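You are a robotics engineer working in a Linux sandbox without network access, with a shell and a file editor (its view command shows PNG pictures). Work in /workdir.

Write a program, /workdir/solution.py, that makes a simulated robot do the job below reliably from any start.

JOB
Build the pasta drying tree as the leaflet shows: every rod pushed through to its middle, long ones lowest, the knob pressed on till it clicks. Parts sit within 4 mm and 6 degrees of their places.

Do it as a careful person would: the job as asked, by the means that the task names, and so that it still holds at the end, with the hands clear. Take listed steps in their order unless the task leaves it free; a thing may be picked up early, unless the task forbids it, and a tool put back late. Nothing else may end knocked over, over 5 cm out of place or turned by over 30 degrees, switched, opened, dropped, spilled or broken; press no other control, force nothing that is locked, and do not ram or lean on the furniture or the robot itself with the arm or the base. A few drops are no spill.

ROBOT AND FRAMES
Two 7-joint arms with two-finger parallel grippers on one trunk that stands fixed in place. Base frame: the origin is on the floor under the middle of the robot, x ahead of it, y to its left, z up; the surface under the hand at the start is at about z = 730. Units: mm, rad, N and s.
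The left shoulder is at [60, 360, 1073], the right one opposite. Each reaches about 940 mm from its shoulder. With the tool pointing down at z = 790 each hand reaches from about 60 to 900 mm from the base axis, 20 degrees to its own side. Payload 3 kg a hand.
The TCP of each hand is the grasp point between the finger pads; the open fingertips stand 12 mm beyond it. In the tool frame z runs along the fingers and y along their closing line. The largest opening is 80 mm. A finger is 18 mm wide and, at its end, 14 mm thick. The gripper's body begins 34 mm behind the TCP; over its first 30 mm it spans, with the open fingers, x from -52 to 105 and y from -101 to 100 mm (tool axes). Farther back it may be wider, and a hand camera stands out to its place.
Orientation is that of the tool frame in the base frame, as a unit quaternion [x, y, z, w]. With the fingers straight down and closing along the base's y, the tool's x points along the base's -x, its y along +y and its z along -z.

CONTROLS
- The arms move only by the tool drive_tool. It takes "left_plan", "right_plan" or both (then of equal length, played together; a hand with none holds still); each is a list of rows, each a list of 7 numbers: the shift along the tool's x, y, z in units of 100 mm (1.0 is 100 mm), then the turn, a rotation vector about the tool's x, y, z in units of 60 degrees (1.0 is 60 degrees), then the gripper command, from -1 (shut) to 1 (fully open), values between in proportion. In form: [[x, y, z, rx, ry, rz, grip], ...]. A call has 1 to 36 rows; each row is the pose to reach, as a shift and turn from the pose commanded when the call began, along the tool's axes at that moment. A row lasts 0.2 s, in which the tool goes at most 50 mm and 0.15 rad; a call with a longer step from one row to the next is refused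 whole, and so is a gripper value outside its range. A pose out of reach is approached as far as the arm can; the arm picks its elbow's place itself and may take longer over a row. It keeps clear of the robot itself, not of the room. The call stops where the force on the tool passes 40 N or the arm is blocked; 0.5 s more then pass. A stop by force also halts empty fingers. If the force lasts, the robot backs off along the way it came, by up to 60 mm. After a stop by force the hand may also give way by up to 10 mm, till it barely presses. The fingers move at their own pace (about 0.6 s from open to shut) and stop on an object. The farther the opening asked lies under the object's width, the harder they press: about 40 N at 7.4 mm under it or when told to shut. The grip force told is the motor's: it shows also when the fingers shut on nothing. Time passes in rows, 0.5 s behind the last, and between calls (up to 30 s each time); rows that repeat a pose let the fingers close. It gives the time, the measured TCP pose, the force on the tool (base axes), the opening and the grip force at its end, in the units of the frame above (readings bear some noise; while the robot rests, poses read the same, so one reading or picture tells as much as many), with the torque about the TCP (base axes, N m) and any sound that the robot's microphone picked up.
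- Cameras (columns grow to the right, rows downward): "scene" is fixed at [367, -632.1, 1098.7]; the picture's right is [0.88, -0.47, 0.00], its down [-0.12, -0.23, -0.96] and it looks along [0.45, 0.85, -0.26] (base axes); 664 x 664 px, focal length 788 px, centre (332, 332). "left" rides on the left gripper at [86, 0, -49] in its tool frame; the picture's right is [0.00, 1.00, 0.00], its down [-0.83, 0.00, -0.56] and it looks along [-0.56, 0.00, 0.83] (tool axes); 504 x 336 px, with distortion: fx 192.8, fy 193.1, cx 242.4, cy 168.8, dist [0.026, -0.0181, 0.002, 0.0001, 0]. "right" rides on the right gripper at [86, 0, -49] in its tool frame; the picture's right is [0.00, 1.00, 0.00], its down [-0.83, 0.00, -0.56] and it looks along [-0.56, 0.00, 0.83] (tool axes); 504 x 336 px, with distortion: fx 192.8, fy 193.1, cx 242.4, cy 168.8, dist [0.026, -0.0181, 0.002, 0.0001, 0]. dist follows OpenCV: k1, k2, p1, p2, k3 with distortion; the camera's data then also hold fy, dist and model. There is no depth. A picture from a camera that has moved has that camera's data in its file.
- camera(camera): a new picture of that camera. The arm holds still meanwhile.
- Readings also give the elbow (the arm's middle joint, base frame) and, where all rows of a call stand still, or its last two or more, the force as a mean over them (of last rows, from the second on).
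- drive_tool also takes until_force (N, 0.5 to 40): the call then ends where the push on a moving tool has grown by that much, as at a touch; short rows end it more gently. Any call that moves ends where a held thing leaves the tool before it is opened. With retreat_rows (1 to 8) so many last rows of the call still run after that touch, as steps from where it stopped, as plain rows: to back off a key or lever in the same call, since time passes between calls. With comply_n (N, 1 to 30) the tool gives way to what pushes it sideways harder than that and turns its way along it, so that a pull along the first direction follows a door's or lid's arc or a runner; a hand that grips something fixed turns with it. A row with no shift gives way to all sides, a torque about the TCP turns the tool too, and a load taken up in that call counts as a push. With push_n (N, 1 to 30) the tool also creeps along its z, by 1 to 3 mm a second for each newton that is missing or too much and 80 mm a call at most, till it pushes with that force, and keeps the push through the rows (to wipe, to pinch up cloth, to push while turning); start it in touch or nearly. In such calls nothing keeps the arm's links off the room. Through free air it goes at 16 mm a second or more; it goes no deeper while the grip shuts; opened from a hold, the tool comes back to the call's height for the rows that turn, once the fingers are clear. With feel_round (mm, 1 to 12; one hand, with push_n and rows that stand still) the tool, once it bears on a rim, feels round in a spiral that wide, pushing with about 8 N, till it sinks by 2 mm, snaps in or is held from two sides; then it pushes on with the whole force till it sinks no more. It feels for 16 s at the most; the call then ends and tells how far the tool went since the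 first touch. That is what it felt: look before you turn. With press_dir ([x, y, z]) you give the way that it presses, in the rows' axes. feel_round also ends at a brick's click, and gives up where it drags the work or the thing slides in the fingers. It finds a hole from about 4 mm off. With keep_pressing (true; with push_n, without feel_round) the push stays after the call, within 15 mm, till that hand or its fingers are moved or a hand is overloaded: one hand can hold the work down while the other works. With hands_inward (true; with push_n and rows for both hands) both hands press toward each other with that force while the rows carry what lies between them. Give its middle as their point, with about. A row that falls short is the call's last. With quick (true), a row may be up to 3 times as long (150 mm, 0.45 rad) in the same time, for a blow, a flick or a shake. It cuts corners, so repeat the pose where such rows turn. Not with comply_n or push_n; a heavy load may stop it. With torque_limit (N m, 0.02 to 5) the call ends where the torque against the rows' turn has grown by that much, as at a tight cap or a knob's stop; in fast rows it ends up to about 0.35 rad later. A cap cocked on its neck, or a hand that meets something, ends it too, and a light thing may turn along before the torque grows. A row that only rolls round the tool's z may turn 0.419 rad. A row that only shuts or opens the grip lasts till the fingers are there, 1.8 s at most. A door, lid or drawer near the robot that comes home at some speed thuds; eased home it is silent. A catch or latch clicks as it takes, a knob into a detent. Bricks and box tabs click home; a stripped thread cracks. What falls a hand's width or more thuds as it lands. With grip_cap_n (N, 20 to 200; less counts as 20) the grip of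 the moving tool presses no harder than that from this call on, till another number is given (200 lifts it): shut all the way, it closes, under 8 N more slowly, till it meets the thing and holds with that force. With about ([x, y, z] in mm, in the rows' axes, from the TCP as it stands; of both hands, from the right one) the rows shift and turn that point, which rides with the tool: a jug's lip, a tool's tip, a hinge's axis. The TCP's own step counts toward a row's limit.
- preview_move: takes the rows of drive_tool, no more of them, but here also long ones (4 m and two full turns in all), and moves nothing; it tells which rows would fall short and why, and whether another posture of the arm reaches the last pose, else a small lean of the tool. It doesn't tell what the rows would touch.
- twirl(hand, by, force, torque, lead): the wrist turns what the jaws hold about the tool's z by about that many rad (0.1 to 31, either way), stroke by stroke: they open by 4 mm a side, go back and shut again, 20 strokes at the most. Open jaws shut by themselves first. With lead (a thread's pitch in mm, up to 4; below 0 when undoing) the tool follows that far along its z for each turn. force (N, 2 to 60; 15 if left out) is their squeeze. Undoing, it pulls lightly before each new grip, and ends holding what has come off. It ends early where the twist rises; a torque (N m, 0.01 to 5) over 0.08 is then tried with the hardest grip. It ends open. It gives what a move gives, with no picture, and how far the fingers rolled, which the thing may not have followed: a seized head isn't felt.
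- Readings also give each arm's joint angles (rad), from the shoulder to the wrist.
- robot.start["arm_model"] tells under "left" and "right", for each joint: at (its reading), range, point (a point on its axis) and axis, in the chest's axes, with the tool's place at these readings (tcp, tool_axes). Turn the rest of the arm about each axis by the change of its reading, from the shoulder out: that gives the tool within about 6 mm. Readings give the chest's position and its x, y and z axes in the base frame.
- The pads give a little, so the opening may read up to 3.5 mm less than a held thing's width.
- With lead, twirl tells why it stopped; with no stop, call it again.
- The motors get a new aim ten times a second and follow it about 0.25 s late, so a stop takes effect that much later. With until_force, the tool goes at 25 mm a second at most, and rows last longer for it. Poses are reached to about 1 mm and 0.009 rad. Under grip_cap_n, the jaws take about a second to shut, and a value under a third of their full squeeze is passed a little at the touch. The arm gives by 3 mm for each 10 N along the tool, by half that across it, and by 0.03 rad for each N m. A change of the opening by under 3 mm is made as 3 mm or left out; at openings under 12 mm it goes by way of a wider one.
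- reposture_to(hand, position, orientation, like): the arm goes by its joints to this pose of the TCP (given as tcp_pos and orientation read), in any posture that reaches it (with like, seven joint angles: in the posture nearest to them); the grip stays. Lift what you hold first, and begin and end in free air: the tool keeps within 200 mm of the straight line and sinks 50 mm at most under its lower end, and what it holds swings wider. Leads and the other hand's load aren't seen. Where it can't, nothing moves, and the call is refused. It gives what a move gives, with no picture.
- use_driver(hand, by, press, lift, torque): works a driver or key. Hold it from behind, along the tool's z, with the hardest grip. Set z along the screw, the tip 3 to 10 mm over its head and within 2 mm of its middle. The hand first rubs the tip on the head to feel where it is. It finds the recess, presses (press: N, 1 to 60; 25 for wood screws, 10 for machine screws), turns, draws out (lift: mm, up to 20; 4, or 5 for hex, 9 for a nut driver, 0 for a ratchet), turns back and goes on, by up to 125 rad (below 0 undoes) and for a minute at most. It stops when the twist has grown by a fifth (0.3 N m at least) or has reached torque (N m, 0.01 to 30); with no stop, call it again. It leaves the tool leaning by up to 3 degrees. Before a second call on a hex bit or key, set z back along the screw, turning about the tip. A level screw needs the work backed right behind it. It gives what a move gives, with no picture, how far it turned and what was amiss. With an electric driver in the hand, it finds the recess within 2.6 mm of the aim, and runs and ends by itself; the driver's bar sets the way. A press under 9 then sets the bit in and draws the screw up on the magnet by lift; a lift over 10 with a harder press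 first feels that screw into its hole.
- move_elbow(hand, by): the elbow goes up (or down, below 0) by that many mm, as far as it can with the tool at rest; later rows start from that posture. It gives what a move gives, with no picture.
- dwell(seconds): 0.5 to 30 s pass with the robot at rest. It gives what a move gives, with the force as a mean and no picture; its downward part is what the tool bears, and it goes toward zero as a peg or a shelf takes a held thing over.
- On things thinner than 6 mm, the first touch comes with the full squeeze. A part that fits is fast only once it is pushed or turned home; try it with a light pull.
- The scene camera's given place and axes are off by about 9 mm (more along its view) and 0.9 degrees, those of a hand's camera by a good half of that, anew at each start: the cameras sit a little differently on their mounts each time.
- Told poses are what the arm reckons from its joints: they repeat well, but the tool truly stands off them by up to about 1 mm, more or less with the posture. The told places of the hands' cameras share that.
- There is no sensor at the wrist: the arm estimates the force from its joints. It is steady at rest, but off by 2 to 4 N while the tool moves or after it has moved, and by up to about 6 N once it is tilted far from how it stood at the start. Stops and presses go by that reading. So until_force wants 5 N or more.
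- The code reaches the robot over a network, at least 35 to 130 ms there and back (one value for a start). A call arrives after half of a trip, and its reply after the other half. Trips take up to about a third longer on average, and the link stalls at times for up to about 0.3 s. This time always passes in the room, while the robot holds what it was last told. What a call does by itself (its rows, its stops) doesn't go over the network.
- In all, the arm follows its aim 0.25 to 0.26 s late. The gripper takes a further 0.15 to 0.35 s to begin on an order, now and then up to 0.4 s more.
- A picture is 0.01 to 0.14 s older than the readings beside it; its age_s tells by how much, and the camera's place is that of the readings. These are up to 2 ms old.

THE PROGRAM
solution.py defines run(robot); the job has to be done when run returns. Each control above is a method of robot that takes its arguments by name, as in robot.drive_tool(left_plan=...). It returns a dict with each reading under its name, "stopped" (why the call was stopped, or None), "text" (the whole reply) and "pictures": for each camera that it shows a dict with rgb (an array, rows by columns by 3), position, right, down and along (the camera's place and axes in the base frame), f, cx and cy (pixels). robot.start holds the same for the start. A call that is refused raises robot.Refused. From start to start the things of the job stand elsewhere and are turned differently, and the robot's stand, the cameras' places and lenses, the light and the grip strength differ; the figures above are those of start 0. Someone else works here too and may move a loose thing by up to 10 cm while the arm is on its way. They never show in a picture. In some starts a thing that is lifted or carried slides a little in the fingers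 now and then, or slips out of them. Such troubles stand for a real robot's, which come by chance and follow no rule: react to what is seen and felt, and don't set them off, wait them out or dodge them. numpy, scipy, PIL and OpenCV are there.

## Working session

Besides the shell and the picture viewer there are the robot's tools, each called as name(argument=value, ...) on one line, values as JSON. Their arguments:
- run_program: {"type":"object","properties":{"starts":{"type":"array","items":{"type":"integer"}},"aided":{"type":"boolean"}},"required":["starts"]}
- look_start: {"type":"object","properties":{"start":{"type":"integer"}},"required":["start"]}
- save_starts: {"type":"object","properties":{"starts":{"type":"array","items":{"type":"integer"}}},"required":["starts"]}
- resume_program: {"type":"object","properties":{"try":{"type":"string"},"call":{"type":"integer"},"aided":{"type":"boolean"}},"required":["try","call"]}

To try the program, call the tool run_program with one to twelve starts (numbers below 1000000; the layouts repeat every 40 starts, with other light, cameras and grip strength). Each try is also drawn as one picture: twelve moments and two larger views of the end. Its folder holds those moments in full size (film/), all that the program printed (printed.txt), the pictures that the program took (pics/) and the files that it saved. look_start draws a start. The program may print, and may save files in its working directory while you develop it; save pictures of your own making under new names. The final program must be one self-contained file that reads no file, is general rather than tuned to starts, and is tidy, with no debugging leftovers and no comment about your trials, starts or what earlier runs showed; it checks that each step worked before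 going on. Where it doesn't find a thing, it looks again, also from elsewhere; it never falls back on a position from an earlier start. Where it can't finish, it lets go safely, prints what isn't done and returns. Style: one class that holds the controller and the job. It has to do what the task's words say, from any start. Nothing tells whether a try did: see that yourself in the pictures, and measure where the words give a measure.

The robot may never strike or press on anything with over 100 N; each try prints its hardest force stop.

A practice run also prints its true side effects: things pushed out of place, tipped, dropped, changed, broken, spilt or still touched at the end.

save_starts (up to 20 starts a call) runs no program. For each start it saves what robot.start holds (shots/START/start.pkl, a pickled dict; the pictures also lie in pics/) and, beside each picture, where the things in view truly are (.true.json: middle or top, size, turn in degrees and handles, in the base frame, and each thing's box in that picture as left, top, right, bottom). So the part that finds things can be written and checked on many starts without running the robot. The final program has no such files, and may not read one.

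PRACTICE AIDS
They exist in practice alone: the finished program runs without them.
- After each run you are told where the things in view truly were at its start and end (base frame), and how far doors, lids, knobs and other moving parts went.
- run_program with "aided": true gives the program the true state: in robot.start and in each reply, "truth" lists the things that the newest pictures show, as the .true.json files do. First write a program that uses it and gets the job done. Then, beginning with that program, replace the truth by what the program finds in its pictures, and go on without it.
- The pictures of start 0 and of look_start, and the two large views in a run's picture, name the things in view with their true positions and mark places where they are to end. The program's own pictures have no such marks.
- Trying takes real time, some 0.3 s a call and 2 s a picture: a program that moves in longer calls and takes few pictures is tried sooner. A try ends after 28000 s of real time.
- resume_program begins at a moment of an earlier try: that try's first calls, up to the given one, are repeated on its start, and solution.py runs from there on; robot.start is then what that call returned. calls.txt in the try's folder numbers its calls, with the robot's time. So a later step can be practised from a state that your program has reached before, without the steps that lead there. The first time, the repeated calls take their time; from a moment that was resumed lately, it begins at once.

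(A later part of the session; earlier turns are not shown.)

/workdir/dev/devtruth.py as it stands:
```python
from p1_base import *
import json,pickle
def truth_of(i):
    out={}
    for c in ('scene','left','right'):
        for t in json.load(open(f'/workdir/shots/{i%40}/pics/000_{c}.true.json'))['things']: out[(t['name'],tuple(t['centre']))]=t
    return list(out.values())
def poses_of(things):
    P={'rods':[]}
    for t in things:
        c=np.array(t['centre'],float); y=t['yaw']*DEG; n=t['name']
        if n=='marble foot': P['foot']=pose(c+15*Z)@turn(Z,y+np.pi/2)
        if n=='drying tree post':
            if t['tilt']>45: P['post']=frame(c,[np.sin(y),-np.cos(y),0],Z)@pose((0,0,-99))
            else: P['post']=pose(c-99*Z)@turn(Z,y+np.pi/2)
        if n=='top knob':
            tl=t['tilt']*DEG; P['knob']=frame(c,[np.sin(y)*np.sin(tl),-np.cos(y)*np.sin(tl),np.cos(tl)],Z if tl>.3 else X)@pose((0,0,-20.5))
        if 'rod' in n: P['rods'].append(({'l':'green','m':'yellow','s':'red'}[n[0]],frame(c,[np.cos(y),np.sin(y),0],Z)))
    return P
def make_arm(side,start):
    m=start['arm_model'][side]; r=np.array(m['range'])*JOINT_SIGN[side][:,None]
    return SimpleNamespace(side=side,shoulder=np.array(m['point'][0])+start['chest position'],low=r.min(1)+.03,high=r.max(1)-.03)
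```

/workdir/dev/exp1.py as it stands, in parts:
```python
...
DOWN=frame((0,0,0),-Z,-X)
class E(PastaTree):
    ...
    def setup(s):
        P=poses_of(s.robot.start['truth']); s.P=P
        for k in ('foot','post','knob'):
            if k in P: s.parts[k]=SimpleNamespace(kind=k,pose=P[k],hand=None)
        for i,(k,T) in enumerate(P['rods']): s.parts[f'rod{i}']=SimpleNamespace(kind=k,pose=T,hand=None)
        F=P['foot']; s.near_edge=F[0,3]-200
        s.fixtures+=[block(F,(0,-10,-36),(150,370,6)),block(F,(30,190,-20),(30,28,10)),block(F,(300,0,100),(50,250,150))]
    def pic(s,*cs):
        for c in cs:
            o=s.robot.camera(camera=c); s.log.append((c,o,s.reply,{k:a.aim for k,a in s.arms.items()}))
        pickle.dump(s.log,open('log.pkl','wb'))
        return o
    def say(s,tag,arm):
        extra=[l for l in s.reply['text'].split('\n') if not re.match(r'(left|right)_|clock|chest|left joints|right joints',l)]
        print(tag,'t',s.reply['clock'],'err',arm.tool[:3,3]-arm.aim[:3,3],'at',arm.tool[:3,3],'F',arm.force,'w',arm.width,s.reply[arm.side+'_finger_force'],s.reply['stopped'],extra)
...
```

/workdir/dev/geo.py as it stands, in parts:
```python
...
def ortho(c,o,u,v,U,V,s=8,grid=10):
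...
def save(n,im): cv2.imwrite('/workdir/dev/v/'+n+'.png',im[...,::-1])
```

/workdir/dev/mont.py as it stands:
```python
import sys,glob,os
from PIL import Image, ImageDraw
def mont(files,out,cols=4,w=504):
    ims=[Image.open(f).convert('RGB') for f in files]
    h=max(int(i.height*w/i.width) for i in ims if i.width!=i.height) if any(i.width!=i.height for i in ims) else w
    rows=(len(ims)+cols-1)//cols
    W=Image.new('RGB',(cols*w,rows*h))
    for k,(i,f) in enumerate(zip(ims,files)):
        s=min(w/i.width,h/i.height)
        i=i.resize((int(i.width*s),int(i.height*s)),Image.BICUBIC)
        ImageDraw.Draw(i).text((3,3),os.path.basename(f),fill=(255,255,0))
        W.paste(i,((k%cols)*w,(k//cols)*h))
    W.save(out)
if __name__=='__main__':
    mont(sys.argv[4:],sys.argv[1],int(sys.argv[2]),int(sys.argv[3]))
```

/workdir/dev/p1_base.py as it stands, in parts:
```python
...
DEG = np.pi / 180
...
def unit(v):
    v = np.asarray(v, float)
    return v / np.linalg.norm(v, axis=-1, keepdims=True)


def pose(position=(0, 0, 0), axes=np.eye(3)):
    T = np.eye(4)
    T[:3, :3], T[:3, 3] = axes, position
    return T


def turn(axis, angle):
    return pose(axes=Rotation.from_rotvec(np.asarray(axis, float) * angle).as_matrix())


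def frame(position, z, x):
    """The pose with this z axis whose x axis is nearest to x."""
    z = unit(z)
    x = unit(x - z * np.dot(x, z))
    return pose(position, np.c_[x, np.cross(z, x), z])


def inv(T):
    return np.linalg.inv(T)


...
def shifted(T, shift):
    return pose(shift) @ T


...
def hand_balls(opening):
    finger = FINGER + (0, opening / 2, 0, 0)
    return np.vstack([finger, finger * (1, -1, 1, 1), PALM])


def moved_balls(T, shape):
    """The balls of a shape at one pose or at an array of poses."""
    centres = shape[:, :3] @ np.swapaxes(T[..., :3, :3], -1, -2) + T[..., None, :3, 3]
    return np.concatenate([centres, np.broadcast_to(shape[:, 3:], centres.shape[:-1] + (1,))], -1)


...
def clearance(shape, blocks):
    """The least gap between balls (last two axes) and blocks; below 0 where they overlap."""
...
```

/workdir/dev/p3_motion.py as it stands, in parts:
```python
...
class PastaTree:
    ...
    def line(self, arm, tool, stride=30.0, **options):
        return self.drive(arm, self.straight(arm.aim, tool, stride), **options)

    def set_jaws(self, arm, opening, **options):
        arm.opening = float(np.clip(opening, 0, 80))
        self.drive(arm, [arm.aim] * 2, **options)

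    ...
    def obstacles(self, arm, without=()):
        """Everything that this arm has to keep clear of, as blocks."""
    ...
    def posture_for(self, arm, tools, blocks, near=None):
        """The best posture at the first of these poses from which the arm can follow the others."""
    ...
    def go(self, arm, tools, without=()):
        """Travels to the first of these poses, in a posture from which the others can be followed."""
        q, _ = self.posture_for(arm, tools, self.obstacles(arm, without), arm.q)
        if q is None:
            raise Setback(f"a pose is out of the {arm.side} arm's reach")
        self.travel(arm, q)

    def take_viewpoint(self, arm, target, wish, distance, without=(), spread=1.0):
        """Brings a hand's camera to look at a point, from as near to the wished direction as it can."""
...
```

View /workdir/dev/v/m005.png

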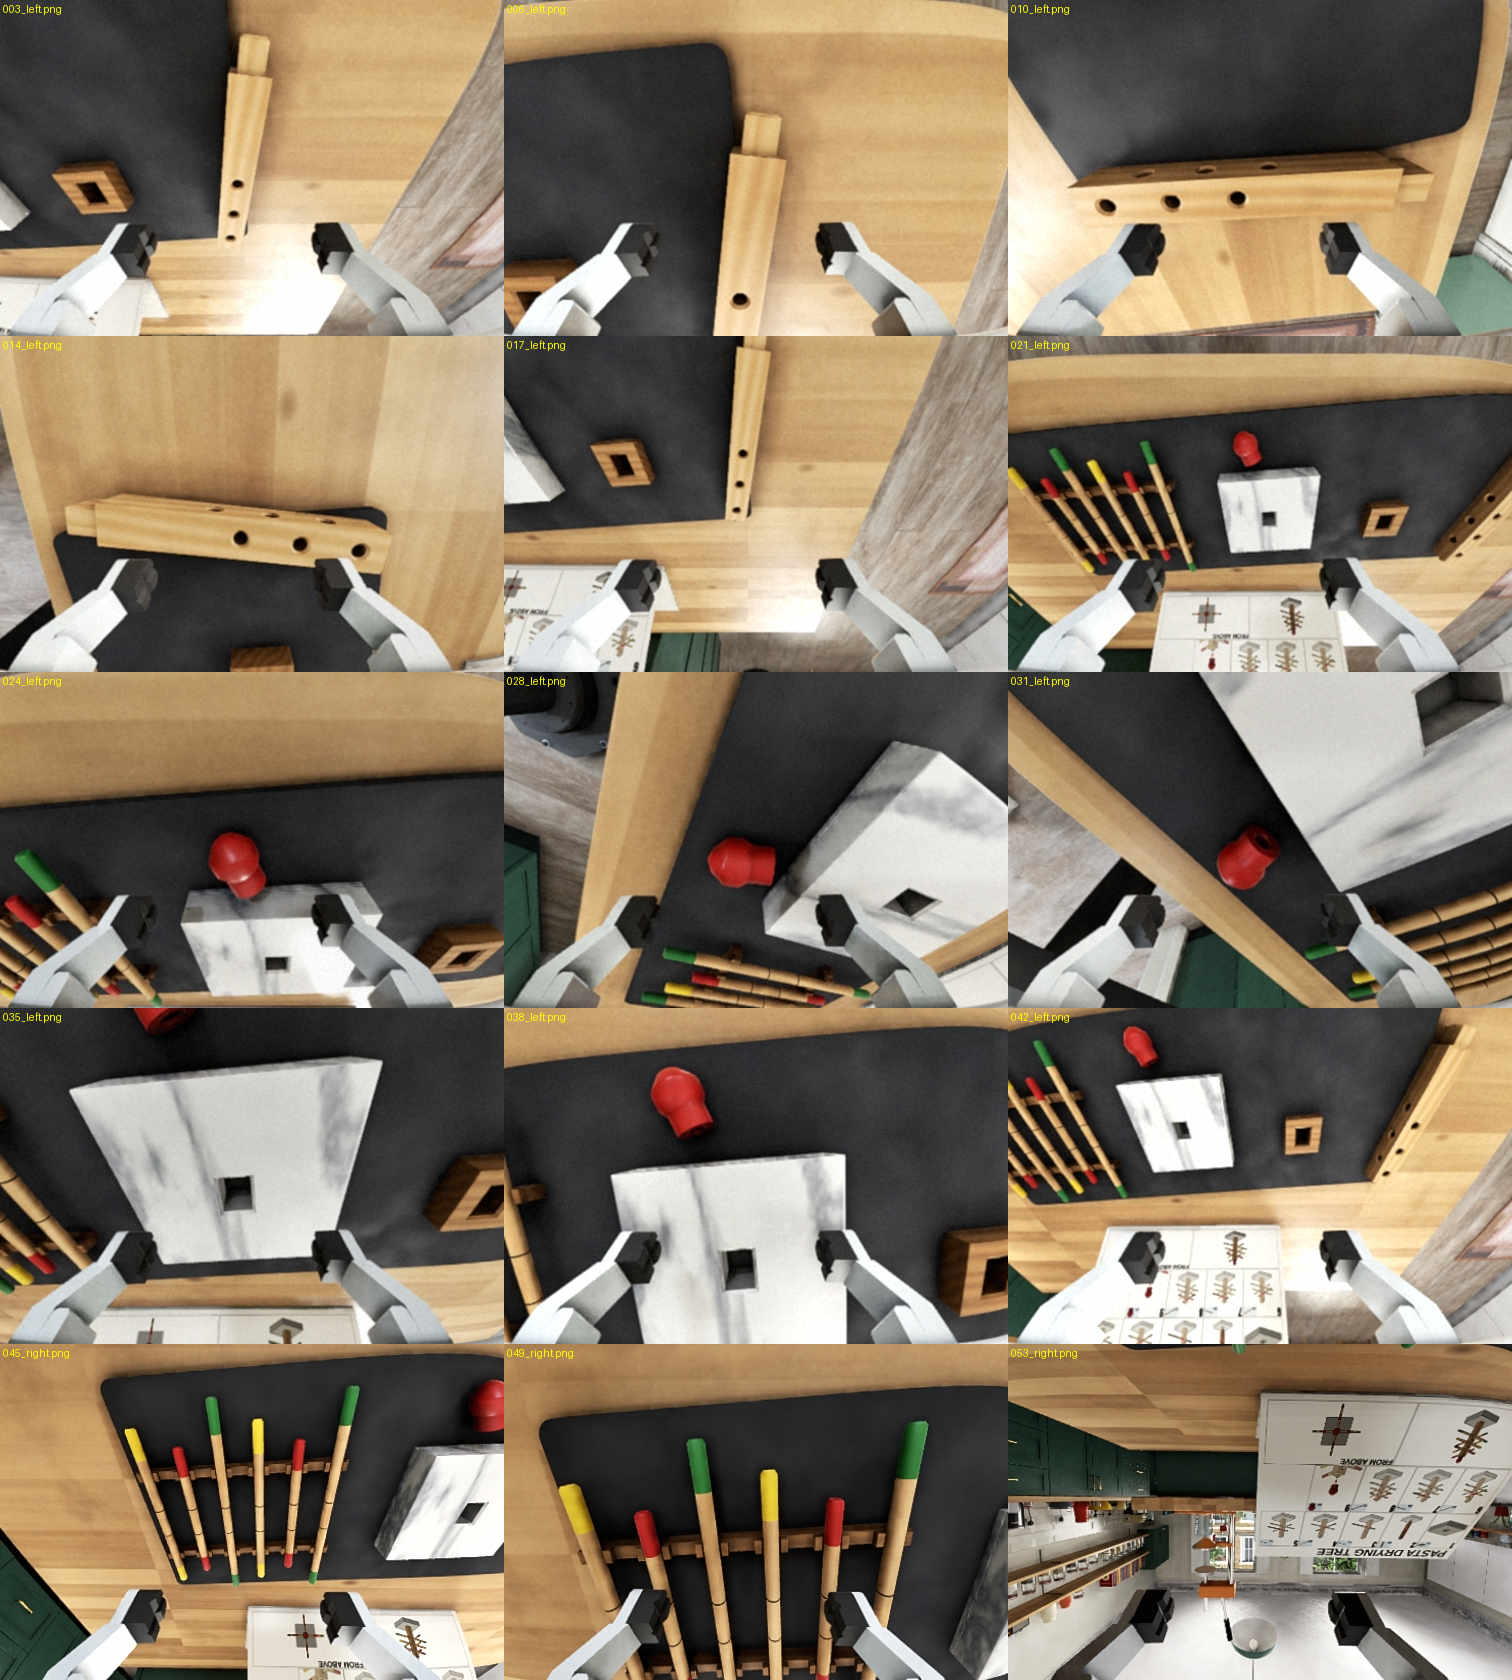

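```bash
cd /workdir; cat > solution.py <<'EOF'
exec(open('/workdir/dev/exp1.py').read())
def run(robot):
    st=pickle.load(open('/workdir/shots/36/start.pkl','rb')); robot.start.setdefault('arm_model',st['arm_model'])
    from devtruth import truth_of
    robot.start['truth']=truth_of(36)
    s=E(robot); s.setup(); L,R=s.arms['left'],s.arms['right']; F=s.P['foot']; post=s.parts['post']; post.pose=F; L.opening=60
    knob=s.parts['knob']
    s.go(R,[pose((560,-150,950))@DOWN])
    s.go(L,[pose((560,200,900))@DOWN])
    o=s.pic('left'); print([(t['centre'],t['yaw'],t['tilt']) for t in o['truth'] if 'knob' in t['name']])
    def fresh():
        o=s.pic('left'); t=[t for t in o['truth'] if 'knob' in t['name']]; print(t)
        c=np.array(t[0]['centre'],float); y=t[0]['yaw']*DEG; tl=t[0]['tilt']*DEG
        knob.pose=frame(c,[np.sin(y)*np.sin(tl),-np.cos(y)*np.sin(tl),np.cos(tl)],Z)@pose((0,0,-20.5))
    fresh()
    s.set_jaws(L,46)
    best=[]
    for cam in (1,-1):
        for tilt in (0,10,20,30):
            G=frame((2,0,26),-X,cam*Z)@turn(Y,-cam*tilt*DEG)
            T=knob.pose@G
            c1=s.posture_for(L,[shifted(T,50*Z),T],s.obstacles(L),L.q)[1]
            cl=clearance(moved_balls(T,hand_balls(46)),s.obstacles(L,[knob]))
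            for az in (45,135,225,315):
                H=F@pose((0,0,210))@turn(Z,az*DEG)@G
                c2=s.posture_for(L,[shifted(H,30*Z),H],s.obstacles(L),L.q)[1]
                if c1+c2<50: print(cam,tilt,az,T[:3,2],round(c1,2),round(c2,2),cl); best.append((c1+c2+10*(cl<1),cam,tilt,az,G))
    _,cam,tilt,az,G=min(best,key=lambda b:b[0]); print(cam,tilt,az)
    T=knob.pose@G
    s.go(L,[shifted(T,50*Z),T]); fresh(); T=knob.pose@G
    s.line(L,shifted(T,50*Z));s.line(L,T,15,until_force=8); s.pic('left'); s.set_jaws(L,0); s.say('grip',L); s.pic('left')
    knob.hand=L; L.held=knob; knob.pose=inv(G)
    s.line(L,shifted(T,50*Z),20); s.pic('left')
    H=F@pose((0,0,210))@turn(Z,az*DEG)@G
    s.go(L,[shifted(H,30*Z),H])
    s.take_viewpoint(R,F[:3,3]+220*Z,unit((0.3,1,-.2)),130,[post,knob])
    o=s.pic('left','right'); print([(t['name'],t['centre'],t['yaw'],t['tilt']) for t in o['truth'] if t['centre'][2]>800])
    for h in (14,12,10,8,6,4,2,0,-2,-4,-6):
        s.line(L,shifted(H,h*Z),4,until_force=35); s.say(f'h{h}',L)
        o=s.pic('right'); print([(t['centre'],t['yaw'],t['tilt']) for t in o['truth'] if 'knob' in t['name']])
        if s.reply['stopped']: break
    s.set_jaws(L,60); s.line(L,L.aim@pose((0,0,-50))); s.pic('left','right','scene')
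EOF
```

```text
(no output)
```

resume_program(try="runs/009_start36", call=38, aided=true)

```text
refused: call: 1 to 36 in that try
```

resume_program(try="runs/009_start36", call=33, aided=true)

```text
start 36: the program ran to its end; ended at 86 s after 53 calls; force stops 0; side effects: pt knob on the floor; picture: runs/012_start36/film.png
truly, at the start (base frame, mm): marble foot middle [727.0, 211.0, 757.0], turned -86.0 degrees; drying tree post middle [718.0, 567.0, 758.0], turned 83.0 degrees; long drying rod middle [748.0, -64.0, 759.0], turned 4.0 degrees; long drying rod middle [739.0, 56.0, 759.0], turned 4.0 degrees; medium drying rod middle [754.0, -143.0, 759.0], turned 4.0 degrees; medium drying rod middle [745.0, -24.0, 759.0], turned 4.0 degrees; short drying rod middle [742.0, 16.0, 759.0], turned 4.0 degrees; short drying rod middle [751.0, -103.0, 759.0], turned 4.0 degrees; top knob middle [618.0, 176.0, 757.0], turned -154.0 degrees; black work board middle [728.0, 201.0, 746.0], turned -86.0 degrees
truly, at the end (base frame, mm): marble foot middle [727.0, 211.0, 757.0], turned -86.0 degrees; drying tree post middle [727.0, 210.0, 871.0], turned 94.0 degrees; long drying rod middle [748.0, -64.0, 759.0], turned 4.0 degrees; long drying rod middle [739.0, 56.0, 759.0], turned 4.0 degrees; medium drying rod middle [754.0, -143.0, 759.0], turned 4.0 degrees; medium drying rod middle [745.0, -24.0, 759.0], turned 4.0 degrees; short drying rod middle [742.0, 16.0, 759.0], turned 4.0 degrees; short drying rod middle [751.0, -103.0, 759.0], turned 4.0 degrees; top knob middle [563.0, 175.0, 749.0], turned 63.0 degrees; black work board middle [728.0, 201.0, 746.0], turned -86.0 degrees; drying tree leaflet middle [1081.0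, 177.0, 863.0], turned -91.0 degrees
[([616.0, 180.0, 757.0], 134.0, 95)]
[{'name': 'top knob', 'centre': [616.0, 180.0, 757.0], 'size': [31.0, 31.0, 41.0], 'yaw': 134.0, 'tilt': 95, 'foot_top_z': [737.0, 778.0]}]
1 0 135 [-0.06 -0.06 -1.  ] 0.47 0.8 2.8785839318161885
1 0 225 [-0.06 -0.06 -1.  ] 0.47 1.16 2.8785839318161885
-1 0 135 [-0.06 -0.06 -1.  ] 0.26 1.17 2.8785839318161885
-1 0 225 [-0.06 -0.06 -1.  ] 0.26 6.5 2.8785839318161885
1 0 135
[{'name': 'top knob', 'centre': [616.0, 180.0, 757.0], 'size': [31.0, 31.0, 41.0], 'yaw': 134.0, 'tilt': 95, 'foot_top_z': [737.0, 778.0]}]
grip t 59.1 err [-0.17  0.17  0.29] at [619.9 184.1 758.8] F [ 1.1 -0.6  2.8] w 29.4 27.7 None []
[('drying tree post', [727.0, 211.0, 871.0], 94.0, 0), ('top knob', [726.0, 211.0, 1031.0], 124.0, 167), ('drying tree leaflet', [1081.0, 177.0, 863.0], -91.0, 0)]
h14 t 75.0 err [-0.09  0.49  0.4 ] at [ 725.4  212.8 1022.4] F [1.8 1.  2.1] w 29.4 28.1 None []
[([726.0, 212.0, 1015.0], 124.0, 167)]
h12 t 75.8 err [0.11 0.39 1.3 ] at [ 725.6  212.7 1021.3] F [1.4 0.8 4.4] w 29.4 27.8 None []
[([726.0, 212.0, 1014.0], 124.0, 167)]
h10 t 76.6 err [0.31 0.19 3.3 ] at [ 725.8  212.5 1021.3] F [1.2 1.2 8.4] w 29.4 27.8 None []
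[([727.0, 212.0, 1014.0], 124.0, 166)]
h8 t 77.4 err [0.71 0.19 5.3 ] at [ 726.2  212.5 1021.3] F [ 0.9  1.4 11.9] w 29.4 27.8 None []
[([727.0, 211.0, 1014.0], 124.0, 166)]
h6 t 78.2 err [ 1.11 -0.31  7.4 ] at [ 726.6  212.  1021.4] F [ 0.4  2.  15.4] w 29.4 28.5 None []
[([727.0, 211.0, 1014.0], 124.0, 166)]
h4 t 79.0 err [0.81 0.09 9.3 ] at [ 726.3  212.4 1021.3] F [ 0.1  2.  19.8] w 29.4 27.9 None []
[([727.0, 211.0, 1014.0], 123.0, 166)]
h2 t 79.8 err [ 0.81 -0.41 11.3 ] at [ 726.3  211.9 1021.3] F [-0.5  2.6 23.6] w 29.4 27.6 None []
[([727.0, 211.0, 1014.0], 123.0, 166)]
h0 t 80.6 err [ 1.01 -0.21 13.1 ] at [ 726.5  212.1 1021.1] F [-0.7  2.5 27.4] w 29.4 27.5 None []
[([728.0, 211.0, 1014.0], 123.0, 165)]
h-2 t 81.4 err [ 1.01 -0.01  8.5 ] at [ 726.5  212.3 1014.5] F [ 0.5  3.1 19.3] w 29.7 27.2 None []
[([727.0, 211.0, 1014.0], 124.0, 154)]
h-4 t 82.2 err [-0.19  1.19  5.6 ] at [ 725.3  213.5 1009.6] F [-0.5  3.8 13.5] w 29.7 28.3 None []
[([725.0, 213.0, 1011.0], 122.0, 130)]
h-6 t 83.0 err [-0.19  2.09  5.1 ] at [ 725.3  214.4 1007.1] F [-1.7  4.7 13.4] w 29.7 28.0 None []
[([725.0, 214.0, 1008.0], 119.0, 120)]
```

```bash
cd /workdir; python3 dev/mont.py dev/v/m012.png 3 504 $(ls runs/012_start36/pics/*.png | grep -v scene | grep -v 000_ | head -9)
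```

```text
(no output)
```

View /workdir/dev/v/m012.png

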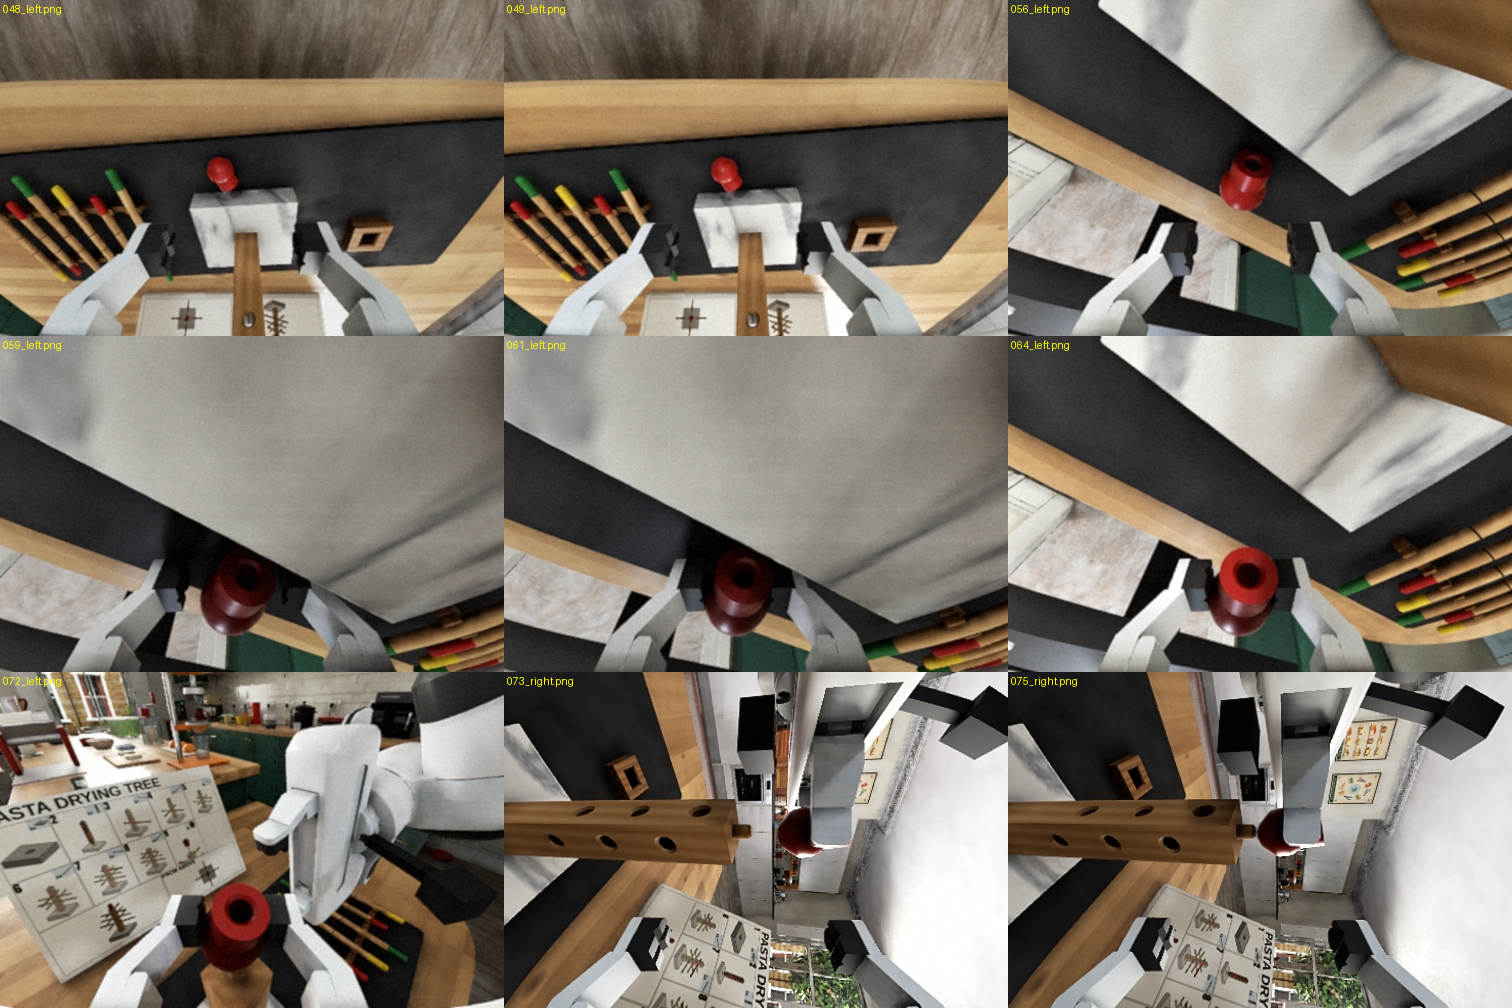

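```bash
cd /workdir; sed -i "s/y=t\[0\]\['yaw'\]\*DEG; tl/y=(-154+90)*DEG; tl/" solution.py; sed -i "s/for tilt in (0,10,20,30):/for tilt in (0,10,20,-10):/; s/best.append((c1+c2+10\*(cl<1)/best.append((c1+c2+10*(cl<1)-2*(cam<0)/" solution.py; grep -n "154" solution.py
```

```text
13:        c=np.array(t[0]['centre'],float); y=(-154+90)*DEG; tl=t[0]['tilt']*DEG
```

resume_program(try="runs/009_start36", call=33, aided=true)

```text
start 36: the program ran to its end; ended at 84 s after 53 calls; force stops 0; side effects: none; picture: runs/013_start36/film.png
truly, at the start (base frame, mm): marble foot middle [727.0, 211.0, 757.0], turned -86.0 degrees; drying tree post middle [718.0, 567.0, 758.0], turned 83.0 degrees; long drying rod middle [748.0, -64.0, 759.0], turned 4.0 degrees; long drying rod middle [739.0, 56.0, 759.0], turned 4.0 degrees; medium drying rod middle [754.0, -143.0, 759.0], turned 4.0 degrees; medium drying rod middle [745.0, -24.0, 759.0], turned 4.0 degrees; short drying rod middle [742.0, 16.0, 759.0], turned 4.0 degrees; short drying rod middle [751.0, -103.0, 759.0], turned 4.0 degrees; top knob middle [618.0, 176.0, 757.0], turned -154.0 degrees; black work board middle [728.0, 201.0, 746.0], turned -86.0 degrees
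truly, at the end (base frame, mm): marble foot middle [727.0, 211.0, 757.0], turned -86.0 degrees; drying tree post middle [727.0, 211.0, 871.0], turned 94.0 degrees; long drying rod middle [748.0, -64.0, 759.0], turned 4.0 degrees; long drying rod middle [739.0, 56.0, 759.0], turned 4.0 degrees; medium drying rod middle [754.0, -143.0, 759.0], turned 4.0 degrees; medium drying rod middle [745.0, -24.0, 759.0], turned 4.0 degrees; short drying rod middle [742.0, 16.0, 759.0], turned 4.0 degrees; short drying rod middle [751.0, -103.0, 759.0], turned 4.0 degrees; top knob middle [727.0, 211.0, 1004.0], turned 153.0 degrees; black work board middle [728.0, 201.0, 746.0], turned -86.0 degrees; drying tree leaflet middle [1081.0, 177.0, 863.0], turned -91.0 degrees
 -0.91] 0.28 0.4 2.4916271085199924
1 -10 135 [-0.08 -0.04 -1.  ] 0.08 0.85 3.9409956309203835
1 -10 225 [-0.08 -0.04 -1.  ] 0.08 1.09 3.9409956309203835
-1 0 135 [ 0.08  0.04 -1.  ] 0.26 1.17 2.4145420690074815
-1 0 225 [ 0.08  0.04 -1.  ] 0.26 6.55 2.4145420690074815
-1 10 135 [ 0.23  0.11 -0.97] 0.25 1.06 3.0420412324631343
-1 10 225 [ 0.23  0.11 -0.97] 0.25 3.83 3.0420412324631343
-1 20 135 [ 0.38  0.19 -0.91] 0.3 0.92 2.4916271085199924
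-1 20 225 [ 0.38  0.19 -0.91] 0.3 3.04 2.4916271085199924
-1 -10 135 [-0.08 -0.04 -1.  ] 0.36 1.25 -8.252298402101978
-1 -10 225 [-0.08 -0.04 -1.  ] 0.36 7.96 -8.252298402101978
-1 20 135
[{'name': 'top knob', 'centre': [616.0, 180.0, 757.0], 'size': [31.0, 31.0, 41.0], 'yaw': 134.0, 'tilt': 95, 'foot_top_z': [737.0, 778.0]}]
grip t 58.2 err [-0.12 -0.12  0.09] at [610.8 177.4 758.6] F [ 1.5 -0.7  1.2] w 29.4 28.1 None []
[('drying tree post', [727.0, 211.0, 871.0], 94.0, 0), ('top knob', [726.0, 212.0, 1031.0], 153.0, 1), ('drying tree leaflet', [1081.0, 177.0, 863.0], -91.0, 0)]
h14 t 72.4 err [ 0.11 -0.41  0.  ] at [ 725.6  211.9 1022. ] F [1.  1.9 0.4] w 29.4 28.5 None []
[([726.0, 212.0, 1016.0], 153.0, 1)]
h12 t 73.2 err [ 0.21 -0.61 -0.3 ] at [ 725.7  211.7 1019.7] F [0.7 1.9 0.6] w 29.4 27.5 None []
[([726.0, 212.0, 1014.0], 153.0, 1)]
h10 t 74.2 err [ 0.11 -0.41  0.4 ] at [ 725.6  211.9 1018.4] F [1.1 1.8 2.2] w 29.4 28.6 None []
[([726.0, 212.0, 1012.0], 153.0, 1)]
h8 t 75.0 err [0.51 0.19 1.9 ] at [ 726.   212.5 1017.9] F [1.5 1.6 5.7] w 29.4 28.0 None []
[([726.0, 212.0, 1011.0], 153.0, 1)]
h6 t 75.8 err [ 0.21  0.19 -0.3 ] at [ 725.7  212.5 1013.7] F [0.9 0.8 0.7] w 29.4 28.0 None []
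[([726.0, 212.0, 1007.0], 153.0, 1)]
h4 t 76.6 err [ 0.21  0.09 -0.5 ] at [ 725.7  212.4 1011.5] F [0.6 0.9 1.2] w 29.4 28.4 None []
[([726.0, 212.0, 1005.0], 153.0, 1)]
h2 t 77.5 err [0.21 0.19 0.4 ] at [ 725.7  212.5 1010.4] F [1.  0.5 2.1] w 29.4 28.2 None []
[([726.0, 212.0, 1004.0], 153.0, 1)]
h0 t 78.3 err [0.41 0.09 2.2 ] at [ 725.9  212.4 1010.2] F [1.2 0.5 5.3] w 29.4 27.7 None []
[([726.0, 212.0, 1004.0], 153.0, 1)]
h-2 t 79.1 err [-0.09 -0.31  4.3 ] at [ 725.4  212.  1010.3] F [1.6 0.7 8.7] w 29.4 27.6 None []
[([726.0, 212.0, 1004.0], 153.0, 1)]
h-4 t 79.9 err [ 0.41 -0.51  6.1 ] at [ 725.9  211.8 1010.1] F [ 1.4  1.2 12.3] w 29.4 27.8 None []
[([726.0, 211.0, 1004.0], 153.0, 1)]
h-6 t 80.7 err [ 0.81 -0.51  7.9 ] at [ 726.3  211.8 1009.9] F [ 0.6  0.7 15.8] w 29.4 27.8 None []
[([727.0, 212.0, 1004.0], 153.0, 1)]
```

```bash
cd /workdir; tail -30 runs/013_start36/calls.txt | cut -c1-300; python3 - <<'EOF'
import pickle,sys
sys.path.insert(0,'dev')
from geo import *
log=pickle.load(open('runs/013_start36/log.pkl','rb'))
for c,o,r,a in log[-8:-3]: print(c, r['text'][-300:].replace('\n',' | '), [k for k in r if not k.startswith(('left','right'))])
ims=[]
for c,o,r,a in log:
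    if c=='right':
        p=o['pictures']['right']; u=np.cross(p['along'],[0,0,1]); u/=np.linalg.norm(u)
        ims.append(ortho(p,(727,211,982),u,(0,0,-1),(-30,30),(-60,30),5))
save('k',np.vstack([np.hstack(ims[0:6]),np.hstack(ims[6:12])]))
EOF
```

```text
57 70.9 s reposture_to
58 71.0 s camera
59 71.0 s camera
60 72.4 s drive_tool
61 72.4 s camera
62 73.2 s drive_tool
63 73.5 s camera
64 74.2 s drive_tool
65 74.3 s camera
66 75.0 s drive_tool
67 75.1 s camera
68 75.8 s drive_tool
69 75.9 s camera
70 76.6 s drive_tool
71 76.7 s camera
72 77.5 s drive_tool
73 77.5 s camera
74 78.3 s drive_tool
75 78.3 s camera
76 79.1 s drive_tool
77 79.1 s camera
78 79.9 s drive_tool
79 79.9 s camera
80 80.7 s drive_tool
81 80.8 s camera
82 82.7 s drive_tool
83 83.6 s drive_tool
84 83.7 s camera
85 83.7 s camera
86 83.7 s camera
right : 80.1 | right_finger_force: 0.1 | right_joint angles: [0.035, 1.126, 0.81, 1.131, 0.99, 0.749, -0.326] | right_elbow: [367.1, -289.0, 1158.2] | left joints allow a turn about the tool's z of: [1.222, -4.538] | chest position: [0.1, -0.0, 1073.0] | chest axes: [[1.0, 0.0, 0.0], [0.0, 1.0, 0.0], [0.0, 0.0, 1.0]] ['stopped', 'text', 'clock', 'chest position', 'chest axes', 'truth', 'pictures']
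right ight_finger_force: 0.1 | right_joint angles: [0.035, 1.126, 0.81, 1.131, 0.99, 0.749, -0.326] | right_elbow: [367.1, -289.0, 1158.2] | left joints allow a turn about the tool's z of: [1.222, -4.538] | chest position: [-0.0, -0.0, 1073.0] | chest axes: [[1.0, 0.0, 0.0001], [0.0, 1.0, 0.0], [-0.0001, 0.0, 1.0]] ['stopped', 'text', 'clock', 'chest position', 'chest axes', 'truth', 'pictures']
right nger_force: 0.0 | right_joint angles: [0.035, 1.126, 0.81, 1.131, 0.99, 0.749, -0.326] | right_elbow: [367.1, -289.0, 1158.2] | left joints allow a turn about the tool's z of: [1.222, -4.538] | chest position: [-0.1, -0.1, 1073.0] | chest axes: [[1.0, 0.0, 0.0002], [0.0, 1.0, 0.0001], [-0.0002, -0.0001, 1.0]] ['stopped', 'text', 'clock', 'chest position', 'chest axes', 'truth', 'pictures']
right nger_force: 0.2 | right_joint angles: [0.035, 1.126, 0.81, 1.131, 0.99, 0.749, -0.326] | right_elbow: [367.1, -289.0, 1158.2] | left joints allow a turn about the tool's z of: [1.222, -4.538] | chest position: [-0.2, -0.1, 1073.0] | chest axes: [[1.0, 0.0, 0.0003], [0.0, 1.0, 0.0001], [-0.0003, -0.0001, 1.0]] ['stopped', 'text', 'clock', 'chest position', 'chest axes', 'truth', 'pictures']
right nger_force: 0.1 | right_joint angles: [0.035, 1.126, 0.81, 1.131, 0.99, 0.749, -0.326] | right_elbow: [367.1, -289.0, 1158.2] | left joints allow a turn about the tool's z of: [1.222, -4.538] | chest position: [-0.3, -0.1, 1073.0] | chest axes: [[1.0, 0.0, 0.0004], [0.0, 1.0, 0.0001], [-0.0004, -0.0001, 1.0]] ['stopped', 'text', 'clock', 'chest position', 'chest axes', 'truth', 'pictures']
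```

View /workdir/dev/v/k.png

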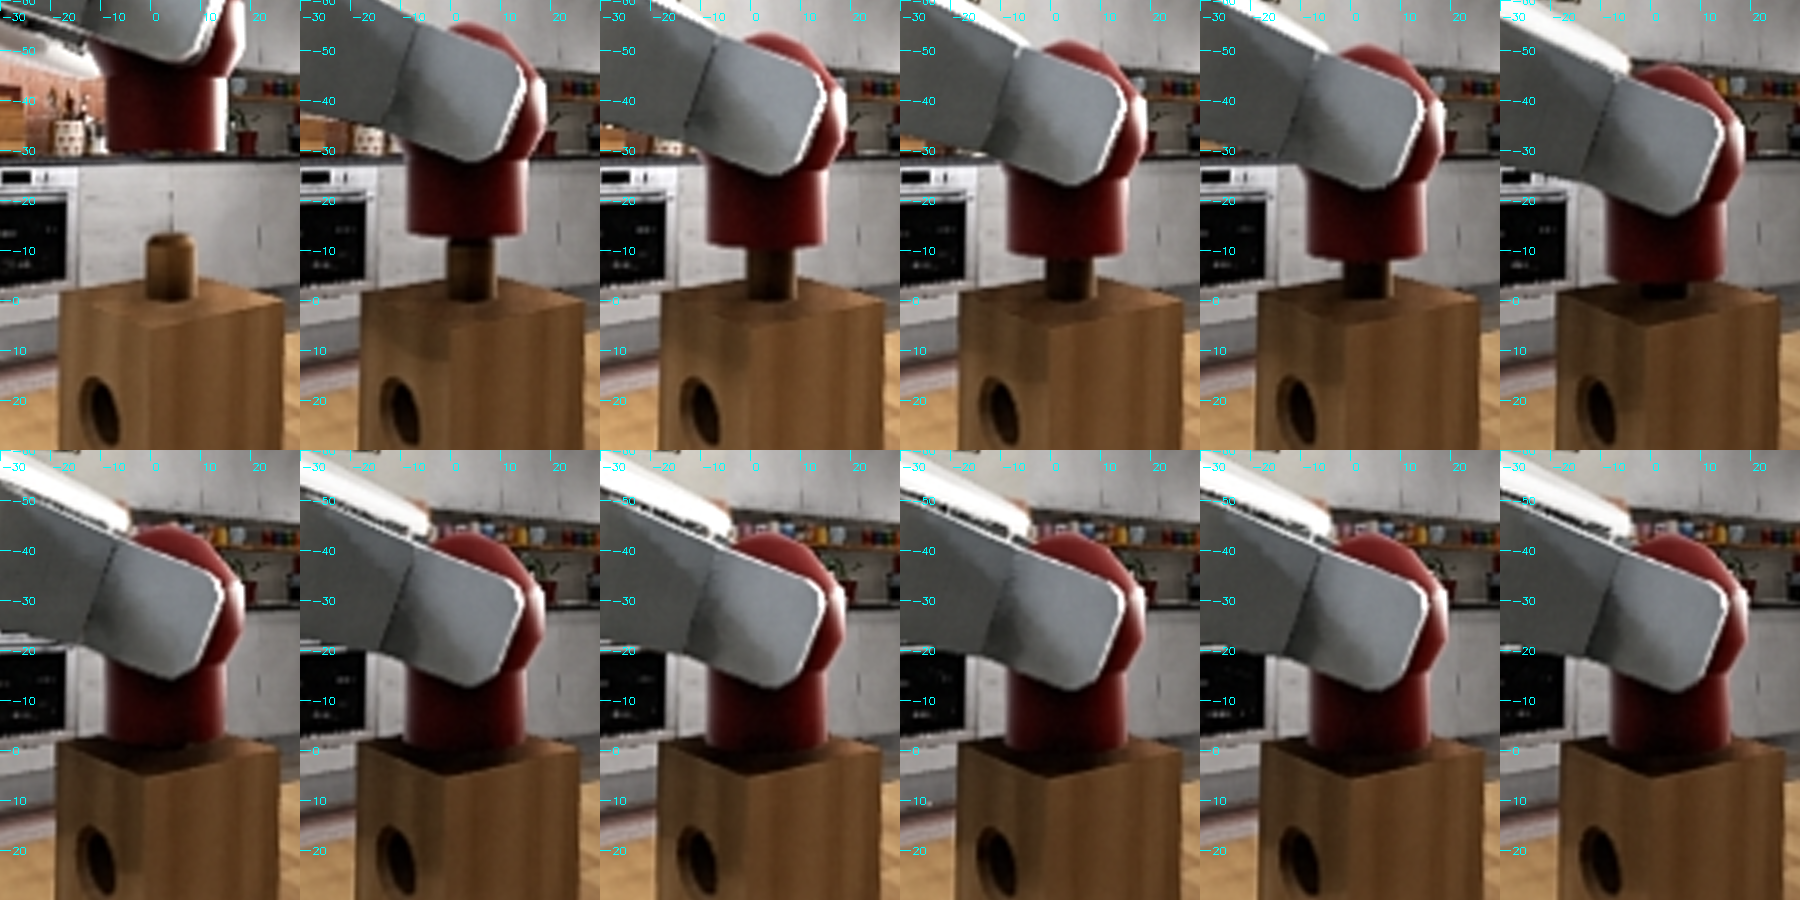

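```bash
cd /workdir; cat > solution.py <<'EOF'
exec(open('/workdir/dev/exp1.py').read())
def run(robot):
    st=pickle.load(open('/workdir/shots/36/start.pkl','rb')); robot.start.setdefault('arm_model',st['arm_model'])
    s=E(robot); L,R=s.arms['left'],s.arms['right']; L.opening=0
    H=L.aim
    for h in (2,4,6,8,10,12,14,16):
        s.line(L,shifted(H,-h*Z),4); s.say(f'h{h}',L)
        o=s.pic('right'); print([(t['centre'],t['yaw'],t['tilt']) for t in o['truth'] if 'knob' in t['name']], o['text'][:200] if h==2 else '')
        if s.reply['stopped']: break
    s.line(L,shifted(H,8*Z),4); s.say('up',L)
    for h in (10,12,14,16):
        s.line(L,shifted(H,h*Z),4); s.say(f'up{h}',L)
        o=s.pic('right'); print([(t['centre'],t['yaw'],t['tilt']) for t in o['truth'] if 'knob' in t['name'] or 'post' in t['name']])
EOF
```

```text
(no output)
```

resume_program(try="runs/013_start36", call=80, aided=true)

```text
start 36: the program ran to its end; ended at 92 s after 25 calls; force stops 0; side effects: pt knob is still touched; picture: runs/014_start36/film.png
truly, at the start (base frame, mm): marble foot middle [727.0, 211.0, 757.0], turned -86.0 degrees; drying tree post middle [718.0, 567.0, 758.0], turned 83.0 degrees; long drying rod middle [748.0, -64.0, 759.0], turned 4.0 degrees; long drying rod middle [739.0, 56.0, 759.0], turned 4.0 degrees; medium drying rod middle [754.0, -143.0, 759.0], turned 4.0 degrees; medium drying rod middle [745.0, -24.0, 759.0], turned 4.0 degrees; short drying rod middle [742.0, 16.0, 759.0], turned 4.0 degrees; short drying rod middle [751.0, -103.0, 759.0], turned 4.0 degrees; top knob middle [618.0, 176.0, 757.0], turned -154.0 degrees; black work board middle [728.0, 201.0, 746.0], turned -86.0 degrees
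truly, at the end (base frame, mm): marble foot middle [727.0, 211.0, 757.0], turned -86.0 degrees; drying tree post middle [727.0, 211.0, 890.0], turned 94.0 degrees; long drying rod middle [748.0, -64.0, 759.0], turned 4.0 degrees; long drying rod middle [739.0, 56.0, 759.0], turned 4.0 degrees; medium drying rod middle [754.0, -143.0, 759.0], turned 4.0 degrees; medium drying rod middle [745.0, -24.0, 759.0], turned 4.0 degrees; short drying rod middle [742.0, 16.0, 759.0], turned 4.0 degrees; short drying rod middle [751.0, -103.0, 759.0], turned 4.0 degrees; top knob middle [727.0, 212.0, 1022.0], turned 151.0 degrees; black work board middle [728.0, 201.0, 746.0], turned -86.0 degrees; drying tree leaflet middle [1081.0, 177.0, 863.0], turned -91.0 degrees
h2 t 81.5 err [-0.4 -0.3  1. ] at [ 726.2  211.6 1009.1] F [ 2.   0.8 17.4] w 29.4 28.0 None ['heard: snap']
[([727.0, 211.0, 1003.0], 153.0, 0)] taken
h4 t 82.3 err [-0.4 -0.4  3. ] at [ 726.2  211.5 1009.1] F [ 2.  1. 21.] w 29.4 27.9 None []
[([727.0, 211.0, 1003.0], 153.0, 0)] 
h6 t 83.1 err [-0.3 -0.6  5. ] at [ 726.3  211.3 1009.1] F [ 1.7  1.3 24.5] w 29.4 28.1 None []
[([727.0, 211.0, 1003.0], 153.0, 0)] 
h8 t 83.9 err [-0.1 -0.3  5.2] at [ 726.5  211.6 1007.3] F [ 0.8  1.6 24.8] w 29.4 27.7 None []
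[([727.0, 211.0, 1003.0], 153.0, 0)] 
h10 t 84.7 err [-0.5 -0.5  5. ] at [ 726.1  211.4 1005.1] F [ 0.5  1.7 25.2] w 29.4 27.9 None []
[([727.0, 211.0, 1003.0], 153.0, 0)] 
h12 t 85.7 err [-0.4  0.2  3.7] at [ 726.2  212.1 1001.8] F [ 0.3  2.  23. ] w 29.4 28.3 None []
[([727.0, 211.0, 1003.0], 152.0, 0)] 
h14 t 86.5 err [-0.5 -0.   3.1] at [726.1 211.9 999.2] F [ 0.   1.7 22.7] w 29.7 28.5 None []
[([727.0, 211.0, 1003.0], 152.0, 0)] 
h16 t 87.3 err [-0.4  0.   3.7] at [726.2 211.9 997.8] F [ 0.6  1.3 23.1] w 29.4 28.1 None []
[([727.0, 211.0, 1003.0], 152.0, 0)] 
up t 89.1 err [-0.6  0.7 -9.3] at [ 726.   212.6 1008.8] F [ 0.3  1.1 -1. ] w 29.4 28.1 None []
up10 t 89.8 err [-0.4  0.7 -8.5] at [ 726.2  212.6 1011.6] F [ 0.2  1.1 -0.9] w 29.4 27.6 None []
[([727.0, 211.0, 885.0], 94.0, 0), ([727.0, 212.0, 1016.0], 151.0, 0)]
up12 t 90.7 err [-0.4  0.8 -8.9] at [ 726.2  212.7 1013.2] F [ 0.1  1.3 -0.3] w 29.4 27.9 None []
[([727.0, 211.0, 886.0], 94.0, 0), ([727.0, 212.0, 1018.0], 151.0, 0)]
up14 t 91.5 err [-0.3  0.5 -8.5] at [ 726.3  212.4 1015.6] F [-0.2  1.1 -0.3] w 29.4 28.5 None []
[([727.0, 211.0, 889.0], 94.0, 0), ([727.0, 212.0, 1020.0], 151.0, 0)]
up16 t 92.2 err [-0.2  0.4 -8.7] at [ 726.4  212.3 1017.4] F [-0.4  1.  -0.7] w 29.4 27.6 None []
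[([727.0, 211.0, 890.0], 94.0, 0), ([727.0, 212.0, 1022.0], 151.0, 0)]
```

```bash
cd /workdir; cd dev; cat > lay.py <<'EOF'
from devtruth import *
W=np.zeros((5*330,8*250,3),np.uint8)+90
for i in range(40):
    th=truth_of(i); im=np.zeros((330,250,3),np.uint8)+np.uint8([120,160,190])
    px=lambda p:(int((p[0]-480)/3),int((720-p[1])/3.3*1.0))
    seen=set()
    for t in sorted(th,key=lambda t:'board' not in t['name']):
        c=np.array(t['centre'][:2]); y=t['yaw']*DEG; s=t['size']; n=t['name']
        if 'post' in n and t['tilt']>45: s=[32,246]
        u=np.array([np.cos(y),np.sin(y)]); v=np.array([-u[1],u[0]])
        pts=np.array([px(c+a*u*s[0]/2+b*v*s[1]/2) for a,b in((1,1),(1,-1),(-1,-1),(-1,1))])
        col=(20,20,20) if 'board' in n else (0,0,255) if 'knob' in n else (0,200,255) if 'post' in n or 'rod' in n else (255,255,255)
        cv2.fillPoly(im,[pts],col)
        if 'post' in n and t['tilt']>45: cv2.circle(im,px(c-v*123),3,(255,0,0),-1)
        if 'leaf' in n and n not in seen: print(i,t['centre'],t['size'],t['yaw'],t['tilt'],t['foot_top_z'],end=' | ')
        if 'post' in n and n not in seen: print(i,'post',t['centre'],t['yaw'],t['tilt'],end=' | ')
        seen.add(n)
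    print([n for n in seen if not any(k in n for k in('rod','post','knob','foot','board','leaf'))])
    cv2.ellipse(im,px((60,360)),(int(790/3),int(790/3.3)),0,0,360,(0,255,0),1)
    cv2.putText(im,str(i),(5,20),0,.7,(0,0,0),2); im[-1]=0; im[:,-1]=0
    W[i//8*330:i//8*330+330,i%8*250:i%8*250+250]=im
cv2.imwrite('v/lay.png',W)
EOF
python3 lay.py
```

```text
0 post [933.0, 276.0, 746.0] 157.0 90 | []
1 post [778.0, 489.0, 758.0] -139.0 90 | []
2 post [813.0, 480.0, 758.0] -97.0 90 | []
3 post [826.0, 179.0, 865.0] -99.0 0 | []
4 post [877.0, 205.0, 758.0] 4.0 90 | []
5 post [854.0, 268.0, 758.0] -175.0 90 | []
6 post [791.0, 429.0, 758.0] 102.0 90 | []
7 post [772.0, 244.0, 758.0] 102.0 90 | []
8 post [836.0, 174.0, 758.0] 171.0 90 | []
9 post [851.0, 229.0, 758.0] 164.0 90 | []
10 post [900.0, 294.0, 758.0] 23.0 90 | []
11 post [870.0, 210.0, 758.0] -7.0 90 | []
12 post [884.0, 103.0, 758.0] -176.0 90 | []
13 post [853.0, 413.0, 758.0] 26.0 90 | []
14 post [891.0, 196.0, 758.0] 174.0 90 | []
15 post [903.0, 353.0, 758.0] -12.0 90 | []
16 post [797.0, 367.0, 758.0] 79.0 90 | []
17 post [810.0, 178.0, 758.0] -178.0 90 | []
18 post [804.0, 308.0, 758.0] -81.0 90 | []
19 post [909.0, 247.0, 758.0] 176.0 90 | []
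20 post [773.0, 232.0, 758.0] -97.0 90 | []
21 post [851.0, 276.0, 758.0] 33.0 90 | []
22 post [780.0, 441.0, 758.0] 81.0 90 | []
23 post [867.0, 162.0, 758.0] -13.0 90 | []
24 post [814.0, 133.0, 758.0] 73.0 90 | []
25 post [811.0, 233.0, 758.0] -104.0 90 | []
26 post [832.0, 319.0, 758.0] -149.0 90 | []
27 post [778.0, 288.0, 758.0] 69.0 90 | []
28 post [866.0, 328.0, 758.0] -85.0 90 | []
29 post [815.0, 357.0, 758.0] -31.0 90 | []
30 post [854.0, 107.0, 758.0] -163.0 90 | []
31 post [852.0, 96.0, 758.0] 7.0 90 | []
32 post [807.0, 323.0, 758.0] -139.0 90 | []
33 post [834.0, 223.0, 758.0] -158.0 90 | []
34 post [782.0, 507.0, 758.0] -81.0 90 | []
35 post [875.0, 390.0, 758.0] 26.0 90 | []
36 post [718.0, 567.0, 758.0] 83.0 90 | []
37 post [855.0, 147.0, 758.0] -169.0 90 | []
38 post [779.0, 342.0, 758.0] -117.0 90 | []
39 post [819.0, 211.0, 758.0] 87.0 90 | []
```

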